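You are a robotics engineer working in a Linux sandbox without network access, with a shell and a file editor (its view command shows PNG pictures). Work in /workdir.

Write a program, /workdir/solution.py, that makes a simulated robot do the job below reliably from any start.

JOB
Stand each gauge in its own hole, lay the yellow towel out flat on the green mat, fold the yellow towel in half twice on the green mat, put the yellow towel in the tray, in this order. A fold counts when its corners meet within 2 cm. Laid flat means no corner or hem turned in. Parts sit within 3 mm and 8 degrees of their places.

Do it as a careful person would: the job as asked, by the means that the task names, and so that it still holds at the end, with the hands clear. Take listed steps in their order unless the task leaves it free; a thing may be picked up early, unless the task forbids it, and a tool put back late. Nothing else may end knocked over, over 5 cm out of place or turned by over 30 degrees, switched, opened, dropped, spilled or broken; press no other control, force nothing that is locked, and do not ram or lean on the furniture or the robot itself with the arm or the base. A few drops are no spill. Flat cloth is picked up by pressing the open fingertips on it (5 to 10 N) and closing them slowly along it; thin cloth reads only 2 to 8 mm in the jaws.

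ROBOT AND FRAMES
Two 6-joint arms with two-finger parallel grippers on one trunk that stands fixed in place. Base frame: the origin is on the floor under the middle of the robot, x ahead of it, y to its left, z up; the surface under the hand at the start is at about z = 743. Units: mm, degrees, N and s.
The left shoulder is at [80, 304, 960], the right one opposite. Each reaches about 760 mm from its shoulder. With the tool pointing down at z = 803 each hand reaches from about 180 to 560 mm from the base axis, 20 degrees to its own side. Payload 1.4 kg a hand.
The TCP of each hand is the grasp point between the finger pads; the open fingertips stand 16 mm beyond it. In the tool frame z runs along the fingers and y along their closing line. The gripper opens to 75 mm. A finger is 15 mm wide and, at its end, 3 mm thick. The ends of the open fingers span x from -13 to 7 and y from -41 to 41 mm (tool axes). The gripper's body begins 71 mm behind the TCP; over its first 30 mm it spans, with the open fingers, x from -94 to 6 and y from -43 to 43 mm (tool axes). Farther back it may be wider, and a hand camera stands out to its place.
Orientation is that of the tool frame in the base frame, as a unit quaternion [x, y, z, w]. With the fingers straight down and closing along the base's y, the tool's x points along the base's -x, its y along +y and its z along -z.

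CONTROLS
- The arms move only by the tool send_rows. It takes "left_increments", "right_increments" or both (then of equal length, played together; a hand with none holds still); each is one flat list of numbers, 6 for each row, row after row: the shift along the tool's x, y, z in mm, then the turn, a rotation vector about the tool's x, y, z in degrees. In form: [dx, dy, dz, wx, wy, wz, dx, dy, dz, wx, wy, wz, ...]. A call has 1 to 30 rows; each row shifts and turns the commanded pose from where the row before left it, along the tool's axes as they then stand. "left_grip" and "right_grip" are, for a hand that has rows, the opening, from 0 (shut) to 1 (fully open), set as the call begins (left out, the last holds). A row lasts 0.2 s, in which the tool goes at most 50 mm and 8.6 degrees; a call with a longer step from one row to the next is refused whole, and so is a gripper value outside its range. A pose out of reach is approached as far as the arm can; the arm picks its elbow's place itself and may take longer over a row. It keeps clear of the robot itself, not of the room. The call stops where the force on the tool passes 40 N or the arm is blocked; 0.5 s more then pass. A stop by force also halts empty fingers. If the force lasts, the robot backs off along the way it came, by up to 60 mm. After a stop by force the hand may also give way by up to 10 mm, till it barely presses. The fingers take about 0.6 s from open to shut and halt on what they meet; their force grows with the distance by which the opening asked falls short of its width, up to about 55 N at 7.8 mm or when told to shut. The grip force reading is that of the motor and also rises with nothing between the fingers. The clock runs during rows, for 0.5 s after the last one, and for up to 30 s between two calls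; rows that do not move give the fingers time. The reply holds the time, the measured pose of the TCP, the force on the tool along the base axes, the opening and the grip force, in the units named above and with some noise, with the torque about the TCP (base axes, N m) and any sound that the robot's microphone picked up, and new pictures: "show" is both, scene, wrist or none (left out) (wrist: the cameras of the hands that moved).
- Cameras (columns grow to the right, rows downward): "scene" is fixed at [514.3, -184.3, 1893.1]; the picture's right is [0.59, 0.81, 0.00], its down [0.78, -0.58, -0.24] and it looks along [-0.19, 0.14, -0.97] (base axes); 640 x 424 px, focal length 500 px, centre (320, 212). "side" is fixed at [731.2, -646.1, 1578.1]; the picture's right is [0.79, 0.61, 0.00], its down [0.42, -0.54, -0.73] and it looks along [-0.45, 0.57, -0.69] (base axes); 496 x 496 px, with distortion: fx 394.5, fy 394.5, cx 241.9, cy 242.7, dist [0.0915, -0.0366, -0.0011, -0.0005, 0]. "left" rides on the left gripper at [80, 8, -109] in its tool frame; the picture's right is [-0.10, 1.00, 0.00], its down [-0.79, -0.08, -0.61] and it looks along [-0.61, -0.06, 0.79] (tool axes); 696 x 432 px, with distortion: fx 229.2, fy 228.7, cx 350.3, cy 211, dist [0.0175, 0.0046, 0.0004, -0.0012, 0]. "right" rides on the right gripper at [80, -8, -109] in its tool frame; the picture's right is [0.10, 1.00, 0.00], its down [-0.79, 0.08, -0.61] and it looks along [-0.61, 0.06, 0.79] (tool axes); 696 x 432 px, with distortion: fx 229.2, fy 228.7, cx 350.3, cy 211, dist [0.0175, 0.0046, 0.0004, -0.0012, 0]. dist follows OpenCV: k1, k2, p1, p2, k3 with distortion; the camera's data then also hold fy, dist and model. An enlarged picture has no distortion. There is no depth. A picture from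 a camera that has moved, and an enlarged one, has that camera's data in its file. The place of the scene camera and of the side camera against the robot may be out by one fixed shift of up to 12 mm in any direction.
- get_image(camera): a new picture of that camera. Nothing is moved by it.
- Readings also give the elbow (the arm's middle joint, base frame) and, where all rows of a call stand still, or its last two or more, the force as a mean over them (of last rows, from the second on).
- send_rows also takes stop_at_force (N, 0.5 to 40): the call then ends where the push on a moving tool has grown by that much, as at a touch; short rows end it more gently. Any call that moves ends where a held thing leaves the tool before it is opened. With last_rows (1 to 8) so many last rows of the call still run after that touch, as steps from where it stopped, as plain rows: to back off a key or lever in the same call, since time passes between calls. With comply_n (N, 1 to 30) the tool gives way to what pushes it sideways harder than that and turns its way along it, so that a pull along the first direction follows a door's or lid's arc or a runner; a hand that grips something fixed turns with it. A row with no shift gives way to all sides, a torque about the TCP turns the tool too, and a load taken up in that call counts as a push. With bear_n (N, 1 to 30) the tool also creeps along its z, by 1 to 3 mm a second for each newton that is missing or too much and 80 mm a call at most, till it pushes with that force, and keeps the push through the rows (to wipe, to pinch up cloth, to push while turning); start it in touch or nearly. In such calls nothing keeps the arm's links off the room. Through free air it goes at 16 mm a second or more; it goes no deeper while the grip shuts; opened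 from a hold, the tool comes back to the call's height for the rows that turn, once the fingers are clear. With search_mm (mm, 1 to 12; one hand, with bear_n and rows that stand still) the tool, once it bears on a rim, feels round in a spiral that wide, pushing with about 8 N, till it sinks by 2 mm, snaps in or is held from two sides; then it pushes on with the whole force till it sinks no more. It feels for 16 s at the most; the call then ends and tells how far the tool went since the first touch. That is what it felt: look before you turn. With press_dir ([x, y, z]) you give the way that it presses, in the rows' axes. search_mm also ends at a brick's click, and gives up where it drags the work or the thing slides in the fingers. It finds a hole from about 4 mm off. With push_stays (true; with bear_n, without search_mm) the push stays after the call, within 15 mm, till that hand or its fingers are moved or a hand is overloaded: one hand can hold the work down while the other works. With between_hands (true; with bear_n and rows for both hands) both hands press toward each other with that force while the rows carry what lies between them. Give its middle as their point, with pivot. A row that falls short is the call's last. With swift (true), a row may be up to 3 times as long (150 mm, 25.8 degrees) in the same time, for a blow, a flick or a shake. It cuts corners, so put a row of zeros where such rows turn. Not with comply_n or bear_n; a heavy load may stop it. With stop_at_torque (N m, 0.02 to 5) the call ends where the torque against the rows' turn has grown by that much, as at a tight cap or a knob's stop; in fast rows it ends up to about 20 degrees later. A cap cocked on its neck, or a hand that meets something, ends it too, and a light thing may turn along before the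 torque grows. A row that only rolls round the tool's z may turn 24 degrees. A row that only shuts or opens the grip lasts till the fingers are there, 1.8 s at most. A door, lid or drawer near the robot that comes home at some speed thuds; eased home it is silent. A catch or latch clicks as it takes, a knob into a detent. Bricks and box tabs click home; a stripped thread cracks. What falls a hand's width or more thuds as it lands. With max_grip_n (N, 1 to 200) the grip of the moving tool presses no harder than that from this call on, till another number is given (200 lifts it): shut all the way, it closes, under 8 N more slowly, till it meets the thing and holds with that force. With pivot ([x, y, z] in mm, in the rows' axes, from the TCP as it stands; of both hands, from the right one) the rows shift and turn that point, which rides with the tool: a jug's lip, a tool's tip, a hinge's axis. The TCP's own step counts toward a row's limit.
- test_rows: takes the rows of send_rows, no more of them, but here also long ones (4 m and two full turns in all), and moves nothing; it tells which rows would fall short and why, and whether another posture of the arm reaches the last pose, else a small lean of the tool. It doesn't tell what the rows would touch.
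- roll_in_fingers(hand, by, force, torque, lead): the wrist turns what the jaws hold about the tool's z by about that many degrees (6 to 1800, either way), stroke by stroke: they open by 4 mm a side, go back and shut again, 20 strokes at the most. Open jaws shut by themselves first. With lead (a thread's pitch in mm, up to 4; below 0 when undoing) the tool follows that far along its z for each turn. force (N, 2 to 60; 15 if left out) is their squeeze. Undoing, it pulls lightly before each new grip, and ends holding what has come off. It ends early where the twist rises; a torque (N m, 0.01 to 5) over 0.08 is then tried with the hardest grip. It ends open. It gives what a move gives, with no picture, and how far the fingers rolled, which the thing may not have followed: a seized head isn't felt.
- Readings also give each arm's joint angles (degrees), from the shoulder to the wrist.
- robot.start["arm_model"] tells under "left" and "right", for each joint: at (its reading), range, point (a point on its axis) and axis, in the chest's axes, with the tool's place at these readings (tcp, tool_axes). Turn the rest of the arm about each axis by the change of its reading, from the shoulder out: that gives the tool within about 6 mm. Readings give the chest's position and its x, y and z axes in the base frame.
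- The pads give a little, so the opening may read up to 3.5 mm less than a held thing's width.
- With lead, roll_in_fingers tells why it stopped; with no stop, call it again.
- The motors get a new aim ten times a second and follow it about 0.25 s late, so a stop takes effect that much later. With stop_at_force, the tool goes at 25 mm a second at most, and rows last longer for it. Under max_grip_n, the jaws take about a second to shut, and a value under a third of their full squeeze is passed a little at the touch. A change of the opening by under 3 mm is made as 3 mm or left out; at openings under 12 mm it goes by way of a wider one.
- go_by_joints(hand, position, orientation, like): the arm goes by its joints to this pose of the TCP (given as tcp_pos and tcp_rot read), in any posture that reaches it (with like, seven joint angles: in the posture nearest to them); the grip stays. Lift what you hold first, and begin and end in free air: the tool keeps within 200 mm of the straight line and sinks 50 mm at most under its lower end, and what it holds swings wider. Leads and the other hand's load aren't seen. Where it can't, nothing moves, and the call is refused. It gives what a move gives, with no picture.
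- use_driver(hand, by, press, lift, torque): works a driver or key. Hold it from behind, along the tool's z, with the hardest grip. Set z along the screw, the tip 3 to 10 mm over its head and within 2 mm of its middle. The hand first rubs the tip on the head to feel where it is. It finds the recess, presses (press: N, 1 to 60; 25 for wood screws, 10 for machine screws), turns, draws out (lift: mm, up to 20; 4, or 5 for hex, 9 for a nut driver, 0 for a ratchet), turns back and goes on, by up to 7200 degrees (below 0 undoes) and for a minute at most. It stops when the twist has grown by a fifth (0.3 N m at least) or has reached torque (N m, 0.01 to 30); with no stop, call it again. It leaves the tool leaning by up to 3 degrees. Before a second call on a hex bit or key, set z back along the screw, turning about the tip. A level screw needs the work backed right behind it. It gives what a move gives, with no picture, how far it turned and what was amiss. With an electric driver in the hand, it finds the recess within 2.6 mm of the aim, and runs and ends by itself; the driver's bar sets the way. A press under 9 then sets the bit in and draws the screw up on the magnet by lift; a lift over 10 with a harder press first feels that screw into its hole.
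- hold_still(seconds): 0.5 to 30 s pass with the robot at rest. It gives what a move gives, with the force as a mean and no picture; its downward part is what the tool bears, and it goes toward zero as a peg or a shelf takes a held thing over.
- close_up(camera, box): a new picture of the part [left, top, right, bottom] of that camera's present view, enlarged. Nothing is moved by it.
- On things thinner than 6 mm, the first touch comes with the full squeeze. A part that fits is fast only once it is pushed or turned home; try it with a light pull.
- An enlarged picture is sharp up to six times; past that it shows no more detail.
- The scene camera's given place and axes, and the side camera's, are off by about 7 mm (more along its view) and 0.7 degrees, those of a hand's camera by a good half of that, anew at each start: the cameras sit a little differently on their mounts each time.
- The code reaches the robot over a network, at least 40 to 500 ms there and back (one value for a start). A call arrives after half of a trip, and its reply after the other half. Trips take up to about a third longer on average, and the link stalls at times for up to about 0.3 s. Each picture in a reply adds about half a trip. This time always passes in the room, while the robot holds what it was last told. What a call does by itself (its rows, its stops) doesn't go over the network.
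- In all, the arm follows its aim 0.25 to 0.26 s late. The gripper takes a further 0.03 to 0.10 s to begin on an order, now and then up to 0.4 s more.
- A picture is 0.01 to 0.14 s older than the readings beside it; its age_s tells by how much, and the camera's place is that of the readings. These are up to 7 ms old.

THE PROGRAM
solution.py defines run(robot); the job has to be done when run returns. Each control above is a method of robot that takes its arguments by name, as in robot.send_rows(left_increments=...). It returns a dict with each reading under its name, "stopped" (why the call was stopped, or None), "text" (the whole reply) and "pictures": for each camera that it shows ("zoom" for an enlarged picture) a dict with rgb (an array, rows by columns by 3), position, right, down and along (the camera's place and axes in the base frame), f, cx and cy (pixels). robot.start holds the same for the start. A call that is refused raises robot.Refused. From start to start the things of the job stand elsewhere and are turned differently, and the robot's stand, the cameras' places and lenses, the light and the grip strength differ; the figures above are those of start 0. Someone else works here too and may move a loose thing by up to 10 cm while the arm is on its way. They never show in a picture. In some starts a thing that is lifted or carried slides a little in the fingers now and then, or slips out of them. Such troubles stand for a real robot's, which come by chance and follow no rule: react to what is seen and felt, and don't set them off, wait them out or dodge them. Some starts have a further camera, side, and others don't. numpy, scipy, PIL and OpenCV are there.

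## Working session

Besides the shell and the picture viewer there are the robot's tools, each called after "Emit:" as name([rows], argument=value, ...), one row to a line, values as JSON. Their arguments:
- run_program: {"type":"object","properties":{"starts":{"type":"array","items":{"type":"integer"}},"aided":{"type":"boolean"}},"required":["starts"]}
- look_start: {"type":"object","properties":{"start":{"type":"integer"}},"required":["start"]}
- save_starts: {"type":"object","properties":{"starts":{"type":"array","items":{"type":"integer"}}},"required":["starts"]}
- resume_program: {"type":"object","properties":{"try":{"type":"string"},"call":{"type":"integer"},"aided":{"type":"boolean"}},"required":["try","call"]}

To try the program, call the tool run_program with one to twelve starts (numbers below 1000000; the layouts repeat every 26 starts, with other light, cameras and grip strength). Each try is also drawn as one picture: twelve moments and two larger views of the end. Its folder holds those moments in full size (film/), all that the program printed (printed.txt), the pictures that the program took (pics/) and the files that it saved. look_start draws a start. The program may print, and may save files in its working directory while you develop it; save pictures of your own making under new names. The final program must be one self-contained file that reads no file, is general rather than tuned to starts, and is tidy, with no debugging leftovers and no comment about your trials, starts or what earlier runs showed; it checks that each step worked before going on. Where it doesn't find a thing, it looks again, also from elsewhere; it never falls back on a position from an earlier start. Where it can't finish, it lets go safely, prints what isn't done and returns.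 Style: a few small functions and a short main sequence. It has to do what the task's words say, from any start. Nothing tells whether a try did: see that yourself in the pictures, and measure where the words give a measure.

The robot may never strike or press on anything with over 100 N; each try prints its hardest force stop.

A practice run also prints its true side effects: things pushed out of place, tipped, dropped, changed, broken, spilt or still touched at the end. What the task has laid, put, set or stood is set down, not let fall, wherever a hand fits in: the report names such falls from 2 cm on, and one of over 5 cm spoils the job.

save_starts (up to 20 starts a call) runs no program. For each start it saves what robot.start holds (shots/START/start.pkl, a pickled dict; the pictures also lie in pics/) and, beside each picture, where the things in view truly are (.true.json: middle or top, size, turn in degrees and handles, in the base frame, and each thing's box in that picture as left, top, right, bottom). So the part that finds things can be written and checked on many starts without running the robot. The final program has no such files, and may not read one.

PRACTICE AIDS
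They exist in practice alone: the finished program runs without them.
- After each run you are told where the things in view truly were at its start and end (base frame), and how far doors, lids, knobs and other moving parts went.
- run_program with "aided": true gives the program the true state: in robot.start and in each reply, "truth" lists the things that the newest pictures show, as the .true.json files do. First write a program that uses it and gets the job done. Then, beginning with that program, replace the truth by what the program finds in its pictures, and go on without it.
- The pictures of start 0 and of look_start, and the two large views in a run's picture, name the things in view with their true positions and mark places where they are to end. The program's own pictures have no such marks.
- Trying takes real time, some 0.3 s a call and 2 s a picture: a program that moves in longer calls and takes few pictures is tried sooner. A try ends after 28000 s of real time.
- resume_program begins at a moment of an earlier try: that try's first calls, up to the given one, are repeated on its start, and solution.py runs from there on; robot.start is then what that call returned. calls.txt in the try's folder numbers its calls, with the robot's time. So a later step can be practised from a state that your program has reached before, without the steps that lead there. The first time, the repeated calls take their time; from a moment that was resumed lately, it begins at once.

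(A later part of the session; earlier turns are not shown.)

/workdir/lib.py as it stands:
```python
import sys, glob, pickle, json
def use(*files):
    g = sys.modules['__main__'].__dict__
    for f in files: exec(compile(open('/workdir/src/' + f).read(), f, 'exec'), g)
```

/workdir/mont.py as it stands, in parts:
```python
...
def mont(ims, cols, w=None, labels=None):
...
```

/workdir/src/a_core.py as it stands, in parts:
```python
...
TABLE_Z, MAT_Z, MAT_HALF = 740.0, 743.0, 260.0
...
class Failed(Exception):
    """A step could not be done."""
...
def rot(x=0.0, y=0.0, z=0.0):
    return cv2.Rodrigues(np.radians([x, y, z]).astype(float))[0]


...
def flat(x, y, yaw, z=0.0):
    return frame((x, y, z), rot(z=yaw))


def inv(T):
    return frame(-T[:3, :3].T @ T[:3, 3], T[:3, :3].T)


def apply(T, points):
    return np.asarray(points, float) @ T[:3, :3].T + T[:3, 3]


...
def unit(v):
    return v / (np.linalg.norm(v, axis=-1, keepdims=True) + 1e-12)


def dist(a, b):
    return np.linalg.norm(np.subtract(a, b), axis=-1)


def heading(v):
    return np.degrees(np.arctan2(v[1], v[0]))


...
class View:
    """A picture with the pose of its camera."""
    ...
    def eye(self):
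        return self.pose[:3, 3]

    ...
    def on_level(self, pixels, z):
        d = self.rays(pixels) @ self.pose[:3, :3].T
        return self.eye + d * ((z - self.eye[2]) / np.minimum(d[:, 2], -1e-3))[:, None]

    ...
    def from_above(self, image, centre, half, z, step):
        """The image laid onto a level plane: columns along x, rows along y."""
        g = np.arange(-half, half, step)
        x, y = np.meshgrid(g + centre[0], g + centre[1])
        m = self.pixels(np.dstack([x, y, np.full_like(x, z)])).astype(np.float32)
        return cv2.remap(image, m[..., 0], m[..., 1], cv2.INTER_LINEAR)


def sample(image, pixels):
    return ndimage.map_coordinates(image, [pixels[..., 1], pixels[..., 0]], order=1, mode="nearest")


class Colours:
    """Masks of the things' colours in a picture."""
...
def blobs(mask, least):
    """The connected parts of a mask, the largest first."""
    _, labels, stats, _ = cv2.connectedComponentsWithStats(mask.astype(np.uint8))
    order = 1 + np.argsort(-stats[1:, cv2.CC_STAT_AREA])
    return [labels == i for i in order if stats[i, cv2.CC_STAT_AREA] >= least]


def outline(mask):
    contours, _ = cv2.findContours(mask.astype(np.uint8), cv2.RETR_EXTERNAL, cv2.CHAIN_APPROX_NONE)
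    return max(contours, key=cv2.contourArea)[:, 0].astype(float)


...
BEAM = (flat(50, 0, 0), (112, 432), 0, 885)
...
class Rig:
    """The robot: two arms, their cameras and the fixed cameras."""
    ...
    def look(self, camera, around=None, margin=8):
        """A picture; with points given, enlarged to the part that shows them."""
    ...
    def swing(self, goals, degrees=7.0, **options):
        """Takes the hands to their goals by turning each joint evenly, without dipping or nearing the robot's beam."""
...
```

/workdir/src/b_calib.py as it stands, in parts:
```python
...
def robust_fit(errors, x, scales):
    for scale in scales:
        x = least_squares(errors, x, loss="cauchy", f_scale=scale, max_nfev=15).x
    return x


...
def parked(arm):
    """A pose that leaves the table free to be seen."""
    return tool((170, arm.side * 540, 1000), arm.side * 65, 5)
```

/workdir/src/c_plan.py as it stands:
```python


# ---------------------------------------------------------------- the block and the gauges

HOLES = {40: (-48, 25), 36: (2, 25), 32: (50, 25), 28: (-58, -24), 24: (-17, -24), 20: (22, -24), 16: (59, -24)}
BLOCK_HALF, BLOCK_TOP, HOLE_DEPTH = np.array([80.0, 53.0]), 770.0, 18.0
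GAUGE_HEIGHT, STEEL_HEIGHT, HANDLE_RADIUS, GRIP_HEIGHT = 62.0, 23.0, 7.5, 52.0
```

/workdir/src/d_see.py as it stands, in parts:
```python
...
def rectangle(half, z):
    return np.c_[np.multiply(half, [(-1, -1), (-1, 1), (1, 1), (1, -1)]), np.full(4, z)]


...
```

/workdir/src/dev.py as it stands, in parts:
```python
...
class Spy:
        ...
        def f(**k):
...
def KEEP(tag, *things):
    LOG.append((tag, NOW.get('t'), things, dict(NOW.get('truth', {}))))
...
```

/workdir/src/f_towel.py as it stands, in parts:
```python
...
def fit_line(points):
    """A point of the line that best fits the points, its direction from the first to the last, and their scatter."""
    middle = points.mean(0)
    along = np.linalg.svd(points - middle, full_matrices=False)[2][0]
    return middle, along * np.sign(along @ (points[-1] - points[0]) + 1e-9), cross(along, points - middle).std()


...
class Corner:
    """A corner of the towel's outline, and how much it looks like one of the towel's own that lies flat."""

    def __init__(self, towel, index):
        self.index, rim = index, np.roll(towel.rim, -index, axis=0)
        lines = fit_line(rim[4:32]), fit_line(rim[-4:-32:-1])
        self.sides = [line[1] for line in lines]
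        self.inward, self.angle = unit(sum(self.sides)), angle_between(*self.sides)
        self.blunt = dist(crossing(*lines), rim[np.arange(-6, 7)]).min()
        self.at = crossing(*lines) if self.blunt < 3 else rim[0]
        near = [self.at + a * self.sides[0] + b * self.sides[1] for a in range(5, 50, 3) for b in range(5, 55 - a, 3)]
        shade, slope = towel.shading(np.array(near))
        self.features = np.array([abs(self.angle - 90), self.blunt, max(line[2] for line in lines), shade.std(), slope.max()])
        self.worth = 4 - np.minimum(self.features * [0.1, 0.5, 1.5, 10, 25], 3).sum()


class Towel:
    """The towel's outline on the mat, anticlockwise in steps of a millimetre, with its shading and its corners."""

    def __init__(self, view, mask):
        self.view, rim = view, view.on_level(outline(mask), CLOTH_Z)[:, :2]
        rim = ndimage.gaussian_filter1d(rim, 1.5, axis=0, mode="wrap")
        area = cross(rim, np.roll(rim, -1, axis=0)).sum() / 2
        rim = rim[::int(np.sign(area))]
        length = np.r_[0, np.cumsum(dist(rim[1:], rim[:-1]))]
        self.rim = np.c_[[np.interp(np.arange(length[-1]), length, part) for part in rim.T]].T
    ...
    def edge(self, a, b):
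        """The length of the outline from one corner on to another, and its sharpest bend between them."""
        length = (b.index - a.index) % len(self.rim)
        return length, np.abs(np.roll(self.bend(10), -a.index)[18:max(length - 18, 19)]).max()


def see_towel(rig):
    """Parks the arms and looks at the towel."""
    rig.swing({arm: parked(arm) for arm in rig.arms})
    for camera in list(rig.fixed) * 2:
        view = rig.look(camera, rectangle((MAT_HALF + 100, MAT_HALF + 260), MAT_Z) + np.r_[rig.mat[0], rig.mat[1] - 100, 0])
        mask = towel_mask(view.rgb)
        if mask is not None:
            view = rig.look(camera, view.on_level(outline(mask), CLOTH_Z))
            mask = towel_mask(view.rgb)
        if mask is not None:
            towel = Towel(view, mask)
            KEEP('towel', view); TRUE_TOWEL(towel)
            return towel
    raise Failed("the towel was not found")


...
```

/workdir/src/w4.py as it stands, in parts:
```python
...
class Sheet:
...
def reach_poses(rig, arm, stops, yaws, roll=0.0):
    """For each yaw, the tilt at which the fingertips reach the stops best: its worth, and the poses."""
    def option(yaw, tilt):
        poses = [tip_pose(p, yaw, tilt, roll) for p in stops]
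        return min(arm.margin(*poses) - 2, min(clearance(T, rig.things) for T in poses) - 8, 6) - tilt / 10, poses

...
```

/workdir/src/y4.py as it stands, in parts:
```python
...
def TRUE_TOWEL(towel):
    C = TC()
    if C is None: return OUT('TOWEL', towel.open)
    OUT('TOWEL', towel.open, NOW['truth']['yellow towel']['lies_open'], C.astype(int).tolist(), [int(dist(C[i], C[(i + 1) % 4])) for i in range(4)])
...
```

```bash
cd /workdir; cat shots/0/pics/000_scene.true.json | python3 -c "
import json,sys
for t in json.load(sys.stdin):
    if 'gauge' not in t['name']: print(t)
"; tail -5 runs/044_start6/calls.txt; cat runs/044_start6/out.txt; cat runs/044_start6/printed.txt | tail
```

```text
155 344.4 s send_rows
156 347.4 s send_rows
157 351.1 s send_rows
158 351.4 s close_up
159 352.0 s close_up
[5 265s] TOWEL 1.01 1.0 [[303, 117, 744], [574, 119, 744], [572, -268, 752], [308, -263, 757]] [271, 387, 264, 380]
[5 265s]  worth [(2.5, np.float64(-90.18026380846707), np.float64(35.111984637680706)), (6.0, np.float64(-90.18026380846707), np.float64(3.0000000000000444))]
[12 286s]  pinched [(2.0, array([ 5.3, -2.1, -1.3])), (2.0, array([ 1.6,  0.9, -1.7]))] [[315, 119, 744], [567, 93, 774], [570, -267, 758], [319, -262, 757]]
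[13 293s]  laid [array([337.3,  70.5, 757.7]), array([ 336. , -228.7,  757. ])] [[315, 119, 744], [340, 92, 787], [331, -272, 770], [319, -262, 758]]
[21 307s] TOWEL 0.5 0.52 [[315, 119, 744], [314, 109, 752], [319, -271, 760], [319, -263, 757]] [12, 380, 8, 382]
[21 307s] [(12, [1, 10, -8]), (8, [0, 8, -3])]
[21 307s]  worth [(4.5, np.float64(-0.09470466171649149), np.float64(15.29030413234108))]
[29 329s]  pinched [(6.5, array([-0.8, -6.6,  0.7]))] [[322, 122, 744], [321, 116, 756], [318, -264, 761], [318, -257, 757]]
[31 338s]  laid [array([ 379.8, -240.4,  757.7])] [[324, -220, 752], [325, -218, 765], [318, -262, 761], [318, -255, 757]]
[37 351s] TOWEL 0.27 0.27 [[319, -293, 753], [315, -295, 744], [314, -264, 748], [312, -266, 747]] [10, 31, 3, 28]
[37 351s] [(10, [4, 2, 9]), (3, [-2, -2, -1]), (28, [7, -27, 6]), (31, [1, -31, -4]), (29, [5, -29, 5]), (29, [3, -29, -3])]
real 138 cpu 2Traceback (most recent call last):
  File "<string>", line 4, in <module>
    if 'gauge' not in t['name']: print(t)
                      ~^^^^^^^^
TypeError: string indices must be integers, not 'str'
```

```bash
cd /workdir; python3 -c "
import json,sys
d=json.load(open('shots/0/pics/000_scene.true.json'))
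print(d.keys())
for k,v in d.items():
    if isinstance(v,list):
        for t in v:
            if 'gauge' not in t['name']: print(t)
    else: print(k,v)
"; cat mont.py
```

```text
dict_keys(['time_s', 'things'])
time_s 0.0
{'name': 'oak block', 'centre': [548.0, 361.0, 755.0], 'size': [160.0, 106.0, 30.0], 'yaw': 20.0, 'tilt': 0, 'foot_top_z': [740.0, 770.0], 'box': [473, 166, 559, 241]}
{'name': 'yellow towel', 'centre': [333.0, -134.0, 763.0], 'corners': [[260.0, -10.0, 744.0], [240.0, -131.0, 770.0], [352.0, -234.0, 749.0], [456.0, -123.0, 758.0]], 'top_z': 801.0, 'own_corners': [[322.0, -191.0, 744.0], [372.0, -224.0, 790.0], [435.0, -115.0, 744.0], [260.0, -10.0, 744.0]], 'lies_open': 0.29, 'box': [253, 199, 337, 296]}
{'name': 'green mat', 'top': [455.0, 0.0, 743.0], 'size': [520.0, 520.0], 'yaw': -90.0}
{'name': 'tray', 'top': [370.0, -385.0, 744.0], 'size': [204.0, 264.0], 'yaw': -90.0}
import cv2, numpy as np, sys
def mont(ims, cols, w=None, labels=None):
    if w is None: w=ims[0].shape[1]
    out=[]
    for i,im in enumerate(ims):
        h=int(round(im.shape[0]*w/im.shape[1]))
        a=cv2.resize(im,(w,h),interpolation=cv2.INTER_AREA if w<im.shape[1] else cv2.INTER_CUBIC)
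        if labels: cv2.putText(a,str(labels[i]),(4,18),0,0.55,(0,0,255),2)
        out.append(a)
    H=max(a.shape[0] for a in out)
    out=[np.pad(a,((0,H-a.shape[0]),(0,0),(0,0))) for a in out]
    while len(out)%cols: out.append(np.zeros_like(out[0]))
    return np.vstack([np.hstack(out[i:i+cols]) for i in range(0,len(out),cols)])
if __name__=='__main__':
    out,cols,w=sys.argv[1],int(sys.argv[2]),int(sys.argv[3])
    fs=sys.argv[4:]
    cv2.imwrite(out,mont([cv2.imread(f) for f in fs],cols,w,[f.split('/')[-1][:-4] for f in fs]))
```

View /workdir/start0/pics/000_scene.png

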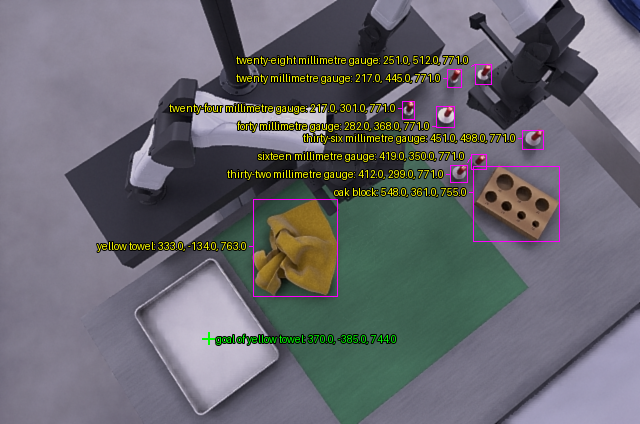

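```bash
cd /workdir; cat > t50.py <<'E'
from lib import *
use('a_core.py')
from mont import mont
ims=[];lab=[]
for s in range(0,24):
    st=pickle.load(open(f'shots/{s}/start.pkl','rb'))
    T={t['name']:t for t in json.load(open(f'shots/{s}/pics/000_scene.true.json'))['things']}
    v=View(st['pictures']['scene'])
    t=T.get('tray')
    if t is None: print(s,'no tray'); continue
    print(s,t['top'],t['size'],t['yaw'],T['green mat']['top'], v.eye.astype(int), list(st['pictures']))
    ims.append(v.from_above(v.rgb,t['top'][:2],230,757,2.0)[:,:,::-1]);lab.append(s)
cv2.imwrite('v/a.png',mont(ims,8,160,lab))
E
python3 t50.py
```

```text
0 [370.0, -385.0, 744.0] [204.0, 264.0] -90.0 [455.0, 0.0, 743.0] [ 514 -184 1893] ['scene', 'right', 'left', 'side']
1 [420.0, -435.0, 744.0] [204.0, 264.0] -90.0 [505.0, -50.0, 743.0] [  769 -1054  1748] ['scene', 'right', 'left', 'side']
2 [370.0, -485.0, 744.0] [204.0, 264.0] -90.0 [455.0, -100.0, 743.0] [ 257 -490 2226] ['scene', 'right', 'left', 'side']Traceback (most recent call last):
  File "/workdir/t50.py", line 11, in <module>
    print(s,t['top'],t['size'],t['yaw'],T['green mat']['top'], v.eye.astype(int), list(st['pictures']))
            ~^^^^^^^
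KeyError: 'top'
```

View /workdir/v/a.png

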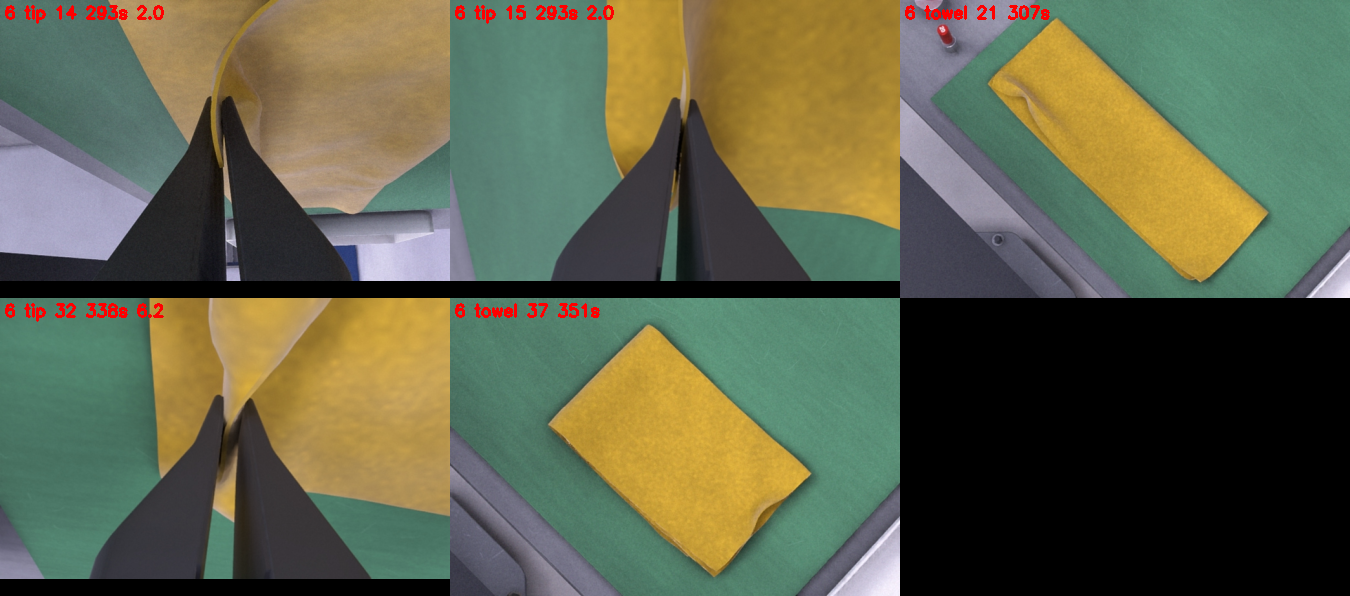

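```bash
cd /workdir; cat > t50.py <<'E'
from lib import *
use('a_core.py')
from mont import mont
ims=[];lab=[]
for s in range(0,32):
    st=pickle.load(open(f'shots/{s}/start.pkl','rb'))
    T={t['name']:t for t in json.load(open(f'shots/{s}/pics/000_scene.true.json'))['things']}
    v=View(st['pictures']['scene'])
    t=T.get('tray')
    if t is None: print(s,'no tray'); continue
    c=t.get('top') or t['centre']
    print(s,c,t['size'],t['yaw'],T['green mat']['top'][:2], v.eye.astype(int), len(st['pictures']))
    ims.append(v.from_above(v.rgb,c[:2],230,757,2.0)[:,:,::-1]);lab.append(s)
cv2.imwrite('v/a.png',mont(ims,8,160,lab))
E
python3 t50.py
```

```text
0 [370.0, -385.0, 744.0] [204.0, 264.0] -90.0 [455.0, 0.0] [ 514 -184 1893] 4
1 [420.0, -435.0, 744.0] [204.0, 264.0] -90.0 [505.0, -50.0] [  769 -1054  1748] 4
2 [370.0, -485.0, 744.0] [204.0, 264.0] -90.0 [455.0, -100.0] [ 257 -490 2226] 4
3 [470.0, -435.0, 755.0] [210.0, 270.0, 30.0] -90.0 [555.0, -50.0] [ 629 -203 1893] 4
4 [470.0, -435.0, 755.0] [210.0, 270.0, 30.0] -90.0 [555.0, -50.0] [ 834  157 1867] 4
5 [420.0, -435.0, 755.0] [210.0, 270.0, 30.0] -90.0 [505.0, -50.0] [ 730  163 1896] 4
6 [420.0, -485.0, 744.0] [204.0, 264.0] -90.0 [505.0, -100.0] [ 155 -278 1872] 4
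7 [470.0, -335.0, 744.0] [204.0, 264.0] -90.0 [555.0, 50.0] [ 507 -299 1875] 4
8 [420.0, -435.0, 744.0] [204.0, 264.0] -90.0 [505.0, -50.0] [ 497  373 2209] 4
9 [420.0, -435.0, 744.0] [204.0, 264.0] -90.0 [505.0, -50.0] [ 601 -221 1915] 4
10 [370.0, -485.0, 744.0] [204.0, 264.0] -90.0 [455.0, -100.0] [ 593  295 1867] 4
11 [420.0, -435.0, 744.0] [204.0, 264.0] -90.0 [505.0, -50.0] [ 724  168 1834] 4
12 [470.0, -485.0, 744.0] [204.0, 264.0] -90.0 [555.0, -100.0] [ 566 -439 1844] 4
13 [470.0, -435.0, 744.0] [204.0, 264.0] -90.0 [555.0, -50.0] [ 849   97 1846] 4
14 [370.0, -435.0, 744.0] [204.0, 264.0] -90.0 [455.0, -50.0] [ 684  489 1695] 4
15 [470.0, -485.0, 755.0] [210.0, 270.0, 30.0] -90.0 [555.0, -100.0] [ 781 -141 1825] 4
16 [470.0, -485.0, 744.0] [204.0, 264.0] -90.0 [555.0, -100.0] [ 493 -176 1947] 4
17 [370.0, -385.0, 755.0] [210.0, 270.0, 30.0] -90.0 [455.0, 0.0] [ 563  336 1834] 4
18 [470.0, -435.0, 755.0] [210.0, 270.0, 30.0] -90.0 [555.0, -50.0] [ 803 -225 1863] 4
19 [470.0, -535.0, 744.0] [204.0, 264.0] -90.0 [555.0, -150.0] [ 795 -283 1847] 4
20 [470.0, -435.0, 744.0] [204.0, 264.0] -90.0 [555.0, -50.0] [ 594 -327 1906] 4
21 [420.0, -435.0, 744.0] [204.0, 264.0] -90.0 [505.0, -50.0] [ 563 -364 1872] 4
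22 [370.0, -435.0, 744.0] [204.0, 264.0] -90.0 [455.0, -50.0] [ 734  216 2218] 4
23 [470.0, -485.0, 744.0] [204.0, 264.0] -90.0 [555.0, -100.0] [ 668  -90 1847] 4
24 [420.0, -385.0, 755.0] [210.0, 270.0, 30.0] -90.0 [505.0, 0.0] [ 475 -201 1890] 4
25 [370.0, -385.0, 744.0] [204.0, 264.0] -90.0 [455.0, 0.0] [ 726   63 1913] 4
26 [370.0, -385.0, 755.0] [210.0, 270.0, 30.0] -90.0 [455.0, 0.0] [ 622  292 1852] 4
27 [420.0, -435.0, 755.0] [210.0, 270.0, 30.0] -90.0 [505.0, -50.0] [ 743  162 1879] 4
28 [370.0, -485.0, 744.0] [204.0, 264.0] -90.0 [455.0, -100.0] [ 415 -193 1944] 4
29 [470.0, -435.0, 755.0] [210.0, 270.0, 30.0] -90.0 [555.0, -50.0] [ 593  -24 1919] 4
30 [470.0, -435.0, 744.0] [204.0, 264.0] -90.0 [555.0, -50.0] [ 701   33 1912] 4
31 [420.0, -435.0, 744.0] [204.0, 264.0] -90.0 [505.0, -50.0] [ 661 -247 1898] 4
```

View /workdir/v/a.png

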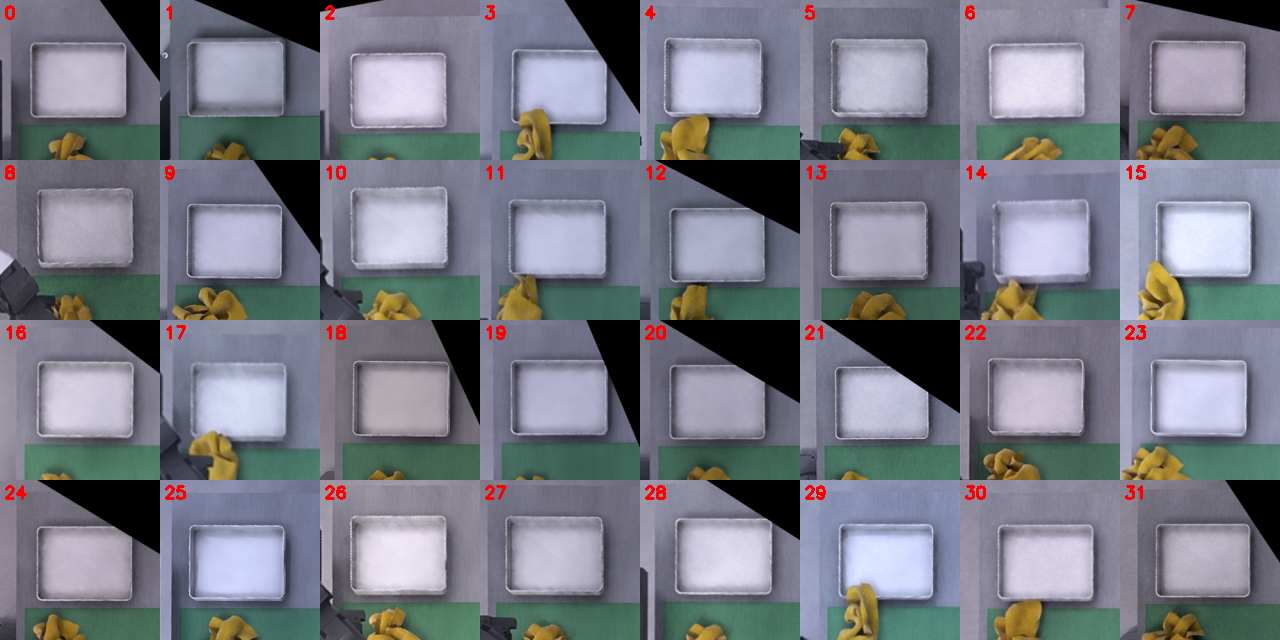

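```bash
cd /workdir; cat > t51.py <<'E'
from lib import *
use('a_core.py','b_calib.py','c_plan.py','d_see.py','e_gauges.py','f_towel.py','dev.py','w4.py')
class Rb: pass
r=Rb(); r.start=pickle.load(open('shots/0/start.pkl','rb')); rig=Rig(r); rig.things=[BEAM]
L,R=rig.arms
def best(arm,p,way,length,opening=44,gap=6):
    stops=[np.r_[p+(opening/2-gap+s)*way,MAT_Z+z] for s,z in ((0,0),(0,40),(length/2,length*0.35),(length-6,10))]
    o=[(worth-abs(turn)/10,turn,w,int(np.degrees(np.arccos(-poses[0][2,2])))) for w in (1,-1) for turn in (0,15,-15,30,-30) for worth,poses in reach_poses(rig,arm,stops,[heading(way)+90*w+turn],3*w)]
    b=max(o); return '%5.1f(t%+3d,%2d)'%(b[0],b[1],b[3])
X,Y=np.eye(2)
for near in (285,310):
  for y0 in (-150,-115,-80,-50,-25,0):
    print(near,y0,'fold1',best(L,np.array([near+276,y0+153]),-X,276),best(R,np.array([near+276,y0-153]),-X,276),
      'fold2 R: L->R',best(R,np.array([near+69,y0+198]),-Y,396),'R->L',best(R,np.array([near+69,y0-198]),Y,396))
E
python3 t51.py
```

```text
285 -150 fold1   2.0(t +0,40)   6.0(t +0, 3) fold2 R: L->R   6.0(t +0, 3) R->L   6.0(t +0, 3)
285 -115 fold1   2.5(t +0,35)   6.0(t +0, 3) fold2 R: L->R   6.0(t +0, 3) R->L   6.0(t +0, 3)
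285 -80 fold1   3.0(t +0,30)   6.0(t +0, 3) fold2 R: L->R   5.0(t +0,10) R->L   5.5(t +0, 5)
285 -50 fold1   3.5(t +0,25)   6.0(t +0, 3) fold2 R: L->R   4.0(t +0,20) R->L   4.5(t +0,15)
285 -25 fold1   4.0(t +0,20)   5.6(t +0, 3) fold2 R: L->R   3.0(t +0,30) R->L   3.5(t +0,25)
285 0 fold1   4.5(t +0,15)   4.5(t +0,15) fold2 R: L->R   2.0(t +0,40) R->L   2.5(t +0,35)
310 -150 fold1   0.5(t+15,40)   4.5(t+15, 3) fold2 R: L->R   6.0(t +0, 3) R->L   6.0(t +0, 3)
310 -115 fold1   1.0(t+15,35)   4.5(t+15, 3) fold2 R: L->R   5.5(t +0, 5) R->L   5.5(t +0, 5)
310 -80 fold1   1.5(t+15,30)   3.0(t+30, 3) fold2 R: L->R   4.5(t +0,15) R->L   4.5(t +0,15)
310 -50 fold1   1.5(t+15,30)   3.0(t+30, 3) fold2 R: L->R   3.5(t +0,25) R->L   4.0(t +0,20)
310 -25 fold1   2.0(t+15,25)   2.5(t-15,20) fold2 R: L->R   2.5(t +0,35) R->L   3.0(t +0,30)
310 0 fold1   2.0(t+15,25)   2.0(t +0,40) fold2 R: L->R   1.5(t +0,45) R->L   2.0(t +0,40)
```

```bash
cd /workdir; cat > src/g_see.py <<'E'


# ---------------------------------------------------------------- seeing the towel and the tray

LONG, SHORT, CLOTH_Z = 396.0, 276.0, MAT_Z + 1
TRAY_HALF, TRAY_FLOOR, TRAY_RIM = np.array([133.5, 103.5]), 744.0, 770.0


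def normal(v):
    return np.stack([-v[..., 1], v[..., 0]], -1)


def cross(a, b):
    return (normal(a) * b).sum(-1)


def angle_between(a, b):
    return np.degrees(np.arctan2(cross(a, b), (a * b).sum(-1)))


def level(points, z):
    return np.concatenate([points, np.full(np.shape(points)[:-1] + (1,), z)], -1)


def fit_line(points):
    """A point of the line that best fits the points, its direction from the first to the last, and their scatter."""
    middle = points.mean(0)
    along = np.linalg.svd(points - middle, full_matrices=False)[2][0]
    return middle, along * np.sign(along @ (points[-1] - points[0]) + 1e-9), cross(along, points - middle).std()


def crossing(a, b):
    return a[0] + a[1] * cross(b[0] - a[0], b[1]) / (cross(a[1], b[1]) + 1e-9)


def towel_mask(rgb):
    colours = Colours(rgb)
    parts = blobs((colours.warmth > 0.1) & ~colours.red, 30)
    best = max(parts, key=lambda part: colours.yellow[part].sum(), default=None)
    return best if best is not None and colours.yellow[best].mean() > 0.3 else None


class Corner:
    """A corner of the towel's outline, and how much it looks like one of the towel's own that lies flat."""

    def __init__(self, towel, index):
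        self.index, rim = index, np.roll(towel.rim, -index, axis=0)
        lines = fit_line(rim[4:32]), fit_line(rim[-4:-32:-1])
        sides = [line[1] for line in lines]
        blunt = dist(crossing(*lines), rim[np.arange(-6, 7)]).min()
        self.at, self.inward = crossing(*lines) if blunt < 3 else rim[0], unit(sum(sides))
        near = [self.at + a * sides[0] + b * sides[1] for a in range(5, 50, 3) for b in range(5, 55 - a, 3)]
        shade, slope = towel.shading(np.array(near))
        flaws = abs(angle_between(*sides) - 90), blunt, max(line[2] for line in lines), shade.std(), slope.max()
        self.worth = 4 - np.minimum(np.multiply(flaws, (0.1, 0.5, 1.5, 10, 25)), 3).sum()


class Towel:
    """The towel's outline on the mat, anticlockwise in steps of a millimetre, with its shading and its corners."""

    def __init__(self, camera, view, mask):
        self.camera, self.view, rim = camera, view, view.on_level(outline(mask), CLOTH_Z)[:, :2]
        rim = ndimage.gaussian_filter1d(rim, 1.5, axis=0, mode="wrap")
        area = cross(rim, np.roll(rim, -1, axis=0)).sum() / 2
        rim = rim[::int(np.sign(area))]
        length = np.r_[0, np.cumsum(dist(rim[1:], rim[:-1]))]
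        self.rim = np.c_[[np.interp(np.arange(length[-1]), length, part) for part in rim.T]].T
        self.open = abs(area) / (LONG * SHORT)
        self.middle = view.on_level(np.argwhere(mask).mean(0)[::-1], CLOTH_Z)[0, :2]
        scale = view.f / dist(view.eye, level(self.middle, CLOTH_Z))
        self.shade = np.log(cv2.GaussianBlur(view.rgb[..., 0].astype(np.float32), (0, 0), 1.3 * scale) + 10)
        self.slope = np.hypot(*np.gradient(self.shade)) * scale
        bend = self.bend(14)
        peaks = np.flatnonzero((bend > 40) & (bend == ndimage.maximum_filter1d(bend, 31, mode="wrap")))
        self.corners = [Corner(self, index) for index in peaks]

    def bend(self, reach):
        return angle_between(self.rim - np.roll(self.rim, reach, axis=0), np.roll(self.rim, -reach, axis=0) - self.rim)

    def shading(self, points):
        pixels = self.view.pixels(level(points, CLOTH_Z))
        return sample(self.shade, pixels), sample(self.slope, pixels)

    def edge(self, a, b):
        """The length of the outline from one corner on to another, and its sharpest bend between them."""
        length = (b.index - a.index) % len(self.rim)
        return length, np.abs(np.roll(self.bend(10), -a.index)[18:max(length - 18, 19)]).max()

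    def hem(self, p, way):
        """Where the outline is met on going that way from a point within it."""
        ahead, aside = (self.rim - p) @ way, cross(way, self.rim - p)
        met = ahead[(ahead > 0) & (np.abs(aside) < 12)]
        if not len(met):
            raise Failed("the towel has lost its shape")
        return p + np.median(met) * way

    def has_moved(self, rig):
        """Whether cloth now shows outside the outline. The arms may hide some of it."""
        view = rig.look(self.camera, level(self.rim, CLOTH_Z), 30)
        before = np.zeros(view.rgb.shape[:2], np.uint8)
        cv2.fillPoly(before, [np.int32(view.pixels(level(self.rim, CLOTH_Z)))], 1)
        scale = view.f / dist(view.eye, level(self.middle, CLOTH_Z))
        outside = ndimage.distance_transform_edt(before == 0) > 5 * scale
        return (Colours(view.rgb).yellow & outside).sum() > 300 * scale ** 2


class Sheet:
    """The rectangle of a given size that best fits the towel's outline, and how far the outline falls short of it."""

    def __init__(self, towel, size):
        def outside(x):
            return (np.abs(apply(inv(flat(*x)), level(towel.rim[::3], 0))[:, :2]) - half).max(1)

        half, signs = np.divide(size, 2), np.array([(-1, -1), (1, -1), (1, 1), (-1, 1)])
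        middle, sides, angle = cv2.minAreaRect(towel.rim.astype(np.float32))
        angle = (angle + 90 * ((sides[0] > sides[1]) != (size[0] > size[1])) + 90) % 180 - 90
        x = robust_fit(lambda x: outside(x) * np.where(outside(x) > 0, 2, 1), np.r_[middle, angle], (10, 4))
        self.middle, self.yaw, self.off, self.axes = x[:2], x[2], outside(x), rot(z=x[2])[:2, :2].T
        self.corners, self.outward = self.middle + signs * half @ self.axes, unit(signs @ self.axes)
        ends = (towel.rim @ self.outward.T).argmax(0)
        self.tips = towel.rim[ends]
        self.short = ((self.corners - self.tips) * self.outward).sum(1)
        rims = [np.roll(towel.rim, -end, axis=0) for end in ends]
        self.blunt = np.array([dist(crossing(fit_line(rim[22:70]), fit_line(rim[-22:-70:-1])), rim).min() for rim in rims])


def see_towel(rig):
    """Parks the arms and looks at the towel."""
    rig.swing({arm: parked(arm) for arm in rig.arms})
    table = rectangle((MAT_HALF + 100, MAT_HALF + 260), MAT_Z) + np.r_[rig.mat[0], rig.mat[1] - 100, 0]
    for camera in list(rig.fixed) * 2:
        view = rig.look(camera, table)
        mask = towel_mask(view.rgb)
        if mask is not None:
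            view = rig.look(camera, view.on_level(outline(mask), CLOTH_Z))
            mask = towel_mask(view.rgb)
        if mask is not None:
            towel = Towel(camera, view, mask)
            KEEP('towel', view); TRUE_TOWEL(towel)
            return towel
    raise Failed("the towel was not found")


def find_tray(rig, view):
    """The pose of the tray, from the thin bright line of its rim; None if that doesn't show."""
    around, half, step = rig.mat[:2] + (-60, -400), 340, 2
    plan = view.from_above(np.log(Colours(view.rgb, 0.5).light + 10), around, half, TRAY_RIM, step)
    soft = cv2.GaussianBlur(plan, (0, 0), 1)
    ridge = np.clip((soft - cv2.morphologyEx(soft, cv2.MORPH_OPEN, np.ones((7, 7)))) / 0.1, 0, 1)
    options = []
    for yaw in range(-40, 41, 2):
        rim = np.zeros((181, 181), np.float32)
        cv2.polylines(rim, [np.int32(apply(flat(0, 0, yaw), rectangle(TRAY_HALF, 0))[:, :2] / step + 90.5)], True, 1)
        _, share, _, at = cv2.minMaxLoc(cv2.filter2D(ridge, -1, rim / rim.sum(), borderType=cv2.BORDER_CONSTANT))
        options.append((share, flat(*(around - half + np.multiply(at, step)), yaw)))
    share, tray = max(options, key=first)
    OUT('tray', share, tray[:2, 3], heading(tray[:, 0]))
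    return tray if share > 0.4 else None


def first(option):
    return option[0]
E
cat > t52.py <<'E'
from lib import *
use('a_core.py','b_calib.py','c_plan.py','d_see.py','dev.py','g_see.py')
class Rb: pass
got=[]
def OUT(*a): got.append(a)
for s in range(0,32):
    st=pickle.load(open(f'shots/{s}/start.pkl','rb'))
    T={t['name']:t for t in json.load(open(f'shots/{s}/pics/000_scene.true.json'))['things']}
    t=T.get('tray'); c=t.get('top') or t['centre']
    rig=Rb(); rig.mat=np.r_[T['green mat']['top'][:2],0]; got.clear()
    for cam in ('scene','side'): find_tray(rig,View(st['pictures'][cam]))
    print(s,*['%.2f %s %d |'%(g[1],g[2]-c[:2],g[3]) for g in got],end='   ' if s%2==0 else '\n')
E
time python3 t52.py
```

```text
0 0.61 [-5.  1.] 0 | 0.75 [ 5. -5.] 0 |   1 0.57 [-11. -13.] 0 | 0.39 [-11.  -5.] 0 |
2 0.48 [-7. 29.] 0 | 0.55 [-3.  7.] 0 |   3 0.51 [-1. 23.] 0 | 0.36 [-9. 13.] 0 |
4 0.57 [-19.  -3.] 0 | 0.30 [-5. -1.] 0 |   5 0.59 [-1. -1.] 0 | 0.56 [1. 9.] 0 |
6 0.47 [-9.  5.] 0 | 0.55 [-3.  1.] 0 |   7 0.55 [-9. -5.] 0 | 0.60 [-11. -11.] 0 |
8 0.46 [ 13. -31.] 0 | 0.58 [ 1. -9.] 0 |   9 0.53 [-13.   7.] 2 | 0.34 [-9.  9.] 0 |
10 0.49 [ -1. -31.] -2 | 0.25 [-13.  27.] -2 |   11 0.57 [-7. -1.] 0 | 0.54 [23.  1.] 0 |
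12 0.47 [-9. 15.] 0 | 0.23 [-75.  25.] 4 |   13 0.62 [-3.  5.] 0 | 0.26 [-181.  219.] 0 |
14 0.44 [7. 9.] -2 | 0.54 [ -1. -11.] 0 |   15 0.49 [11.  1.] 0 | 0.45 [-1.  5.] 0 |
16 0.62 [13.  1.] 0 | 0.35 [-9. -1.] 0 |   17 0.37 [-3. 11.] 0 | 0.47 [5. 5.] 0 |
18 0.64 [ 3. -3.] 0 | 0.39 [13. 29.] 0 |   19 0.62 [-3. -5.] 0 | 0.38 [29. -3.] 0 |
20 0.50 [-9.  7.] 0 | 0.39 [-5. 11.] 0 |   21 0.38 [ 9. 11.] 0 | 0.48 [-7. 19.] 0 |
22 0.61 [-11.  -7.] 0 | 0.56 [ 1. -9.] -2 |   23 0.62 [-5. -3.] 0 | 0.57 [  3. -13.] 2 |
24 0.52 [11. 11.] 0 | 0.57 [ 5. -1.] 0 |   25 0.55 [-5. 13.] 2 | 0.68 [-11.  -3.] 0 |
26 0.49 [-3. -9.] 0 | 0.29 [ 1. 41.] -2 |   27 0.60 [-15.  -9.] 0 | 0.57 [-5. -3.] 0 |
28 0.70 [ 9. -7.] 0 | 0.35 [-27.   5.] 0 |   29 0.55 [17.  9.] 0 | 0.46 [23.  1.] 0 |
30 0.58 [15. 11.] 0 | 0.35 [9. 1.] 0 |   31 0.52 [11.  5.] 0 | 0.55 [ -9. -11.] 0 |
real	0m26.669s
user	0m23.073s
sys	0m0.828s
```

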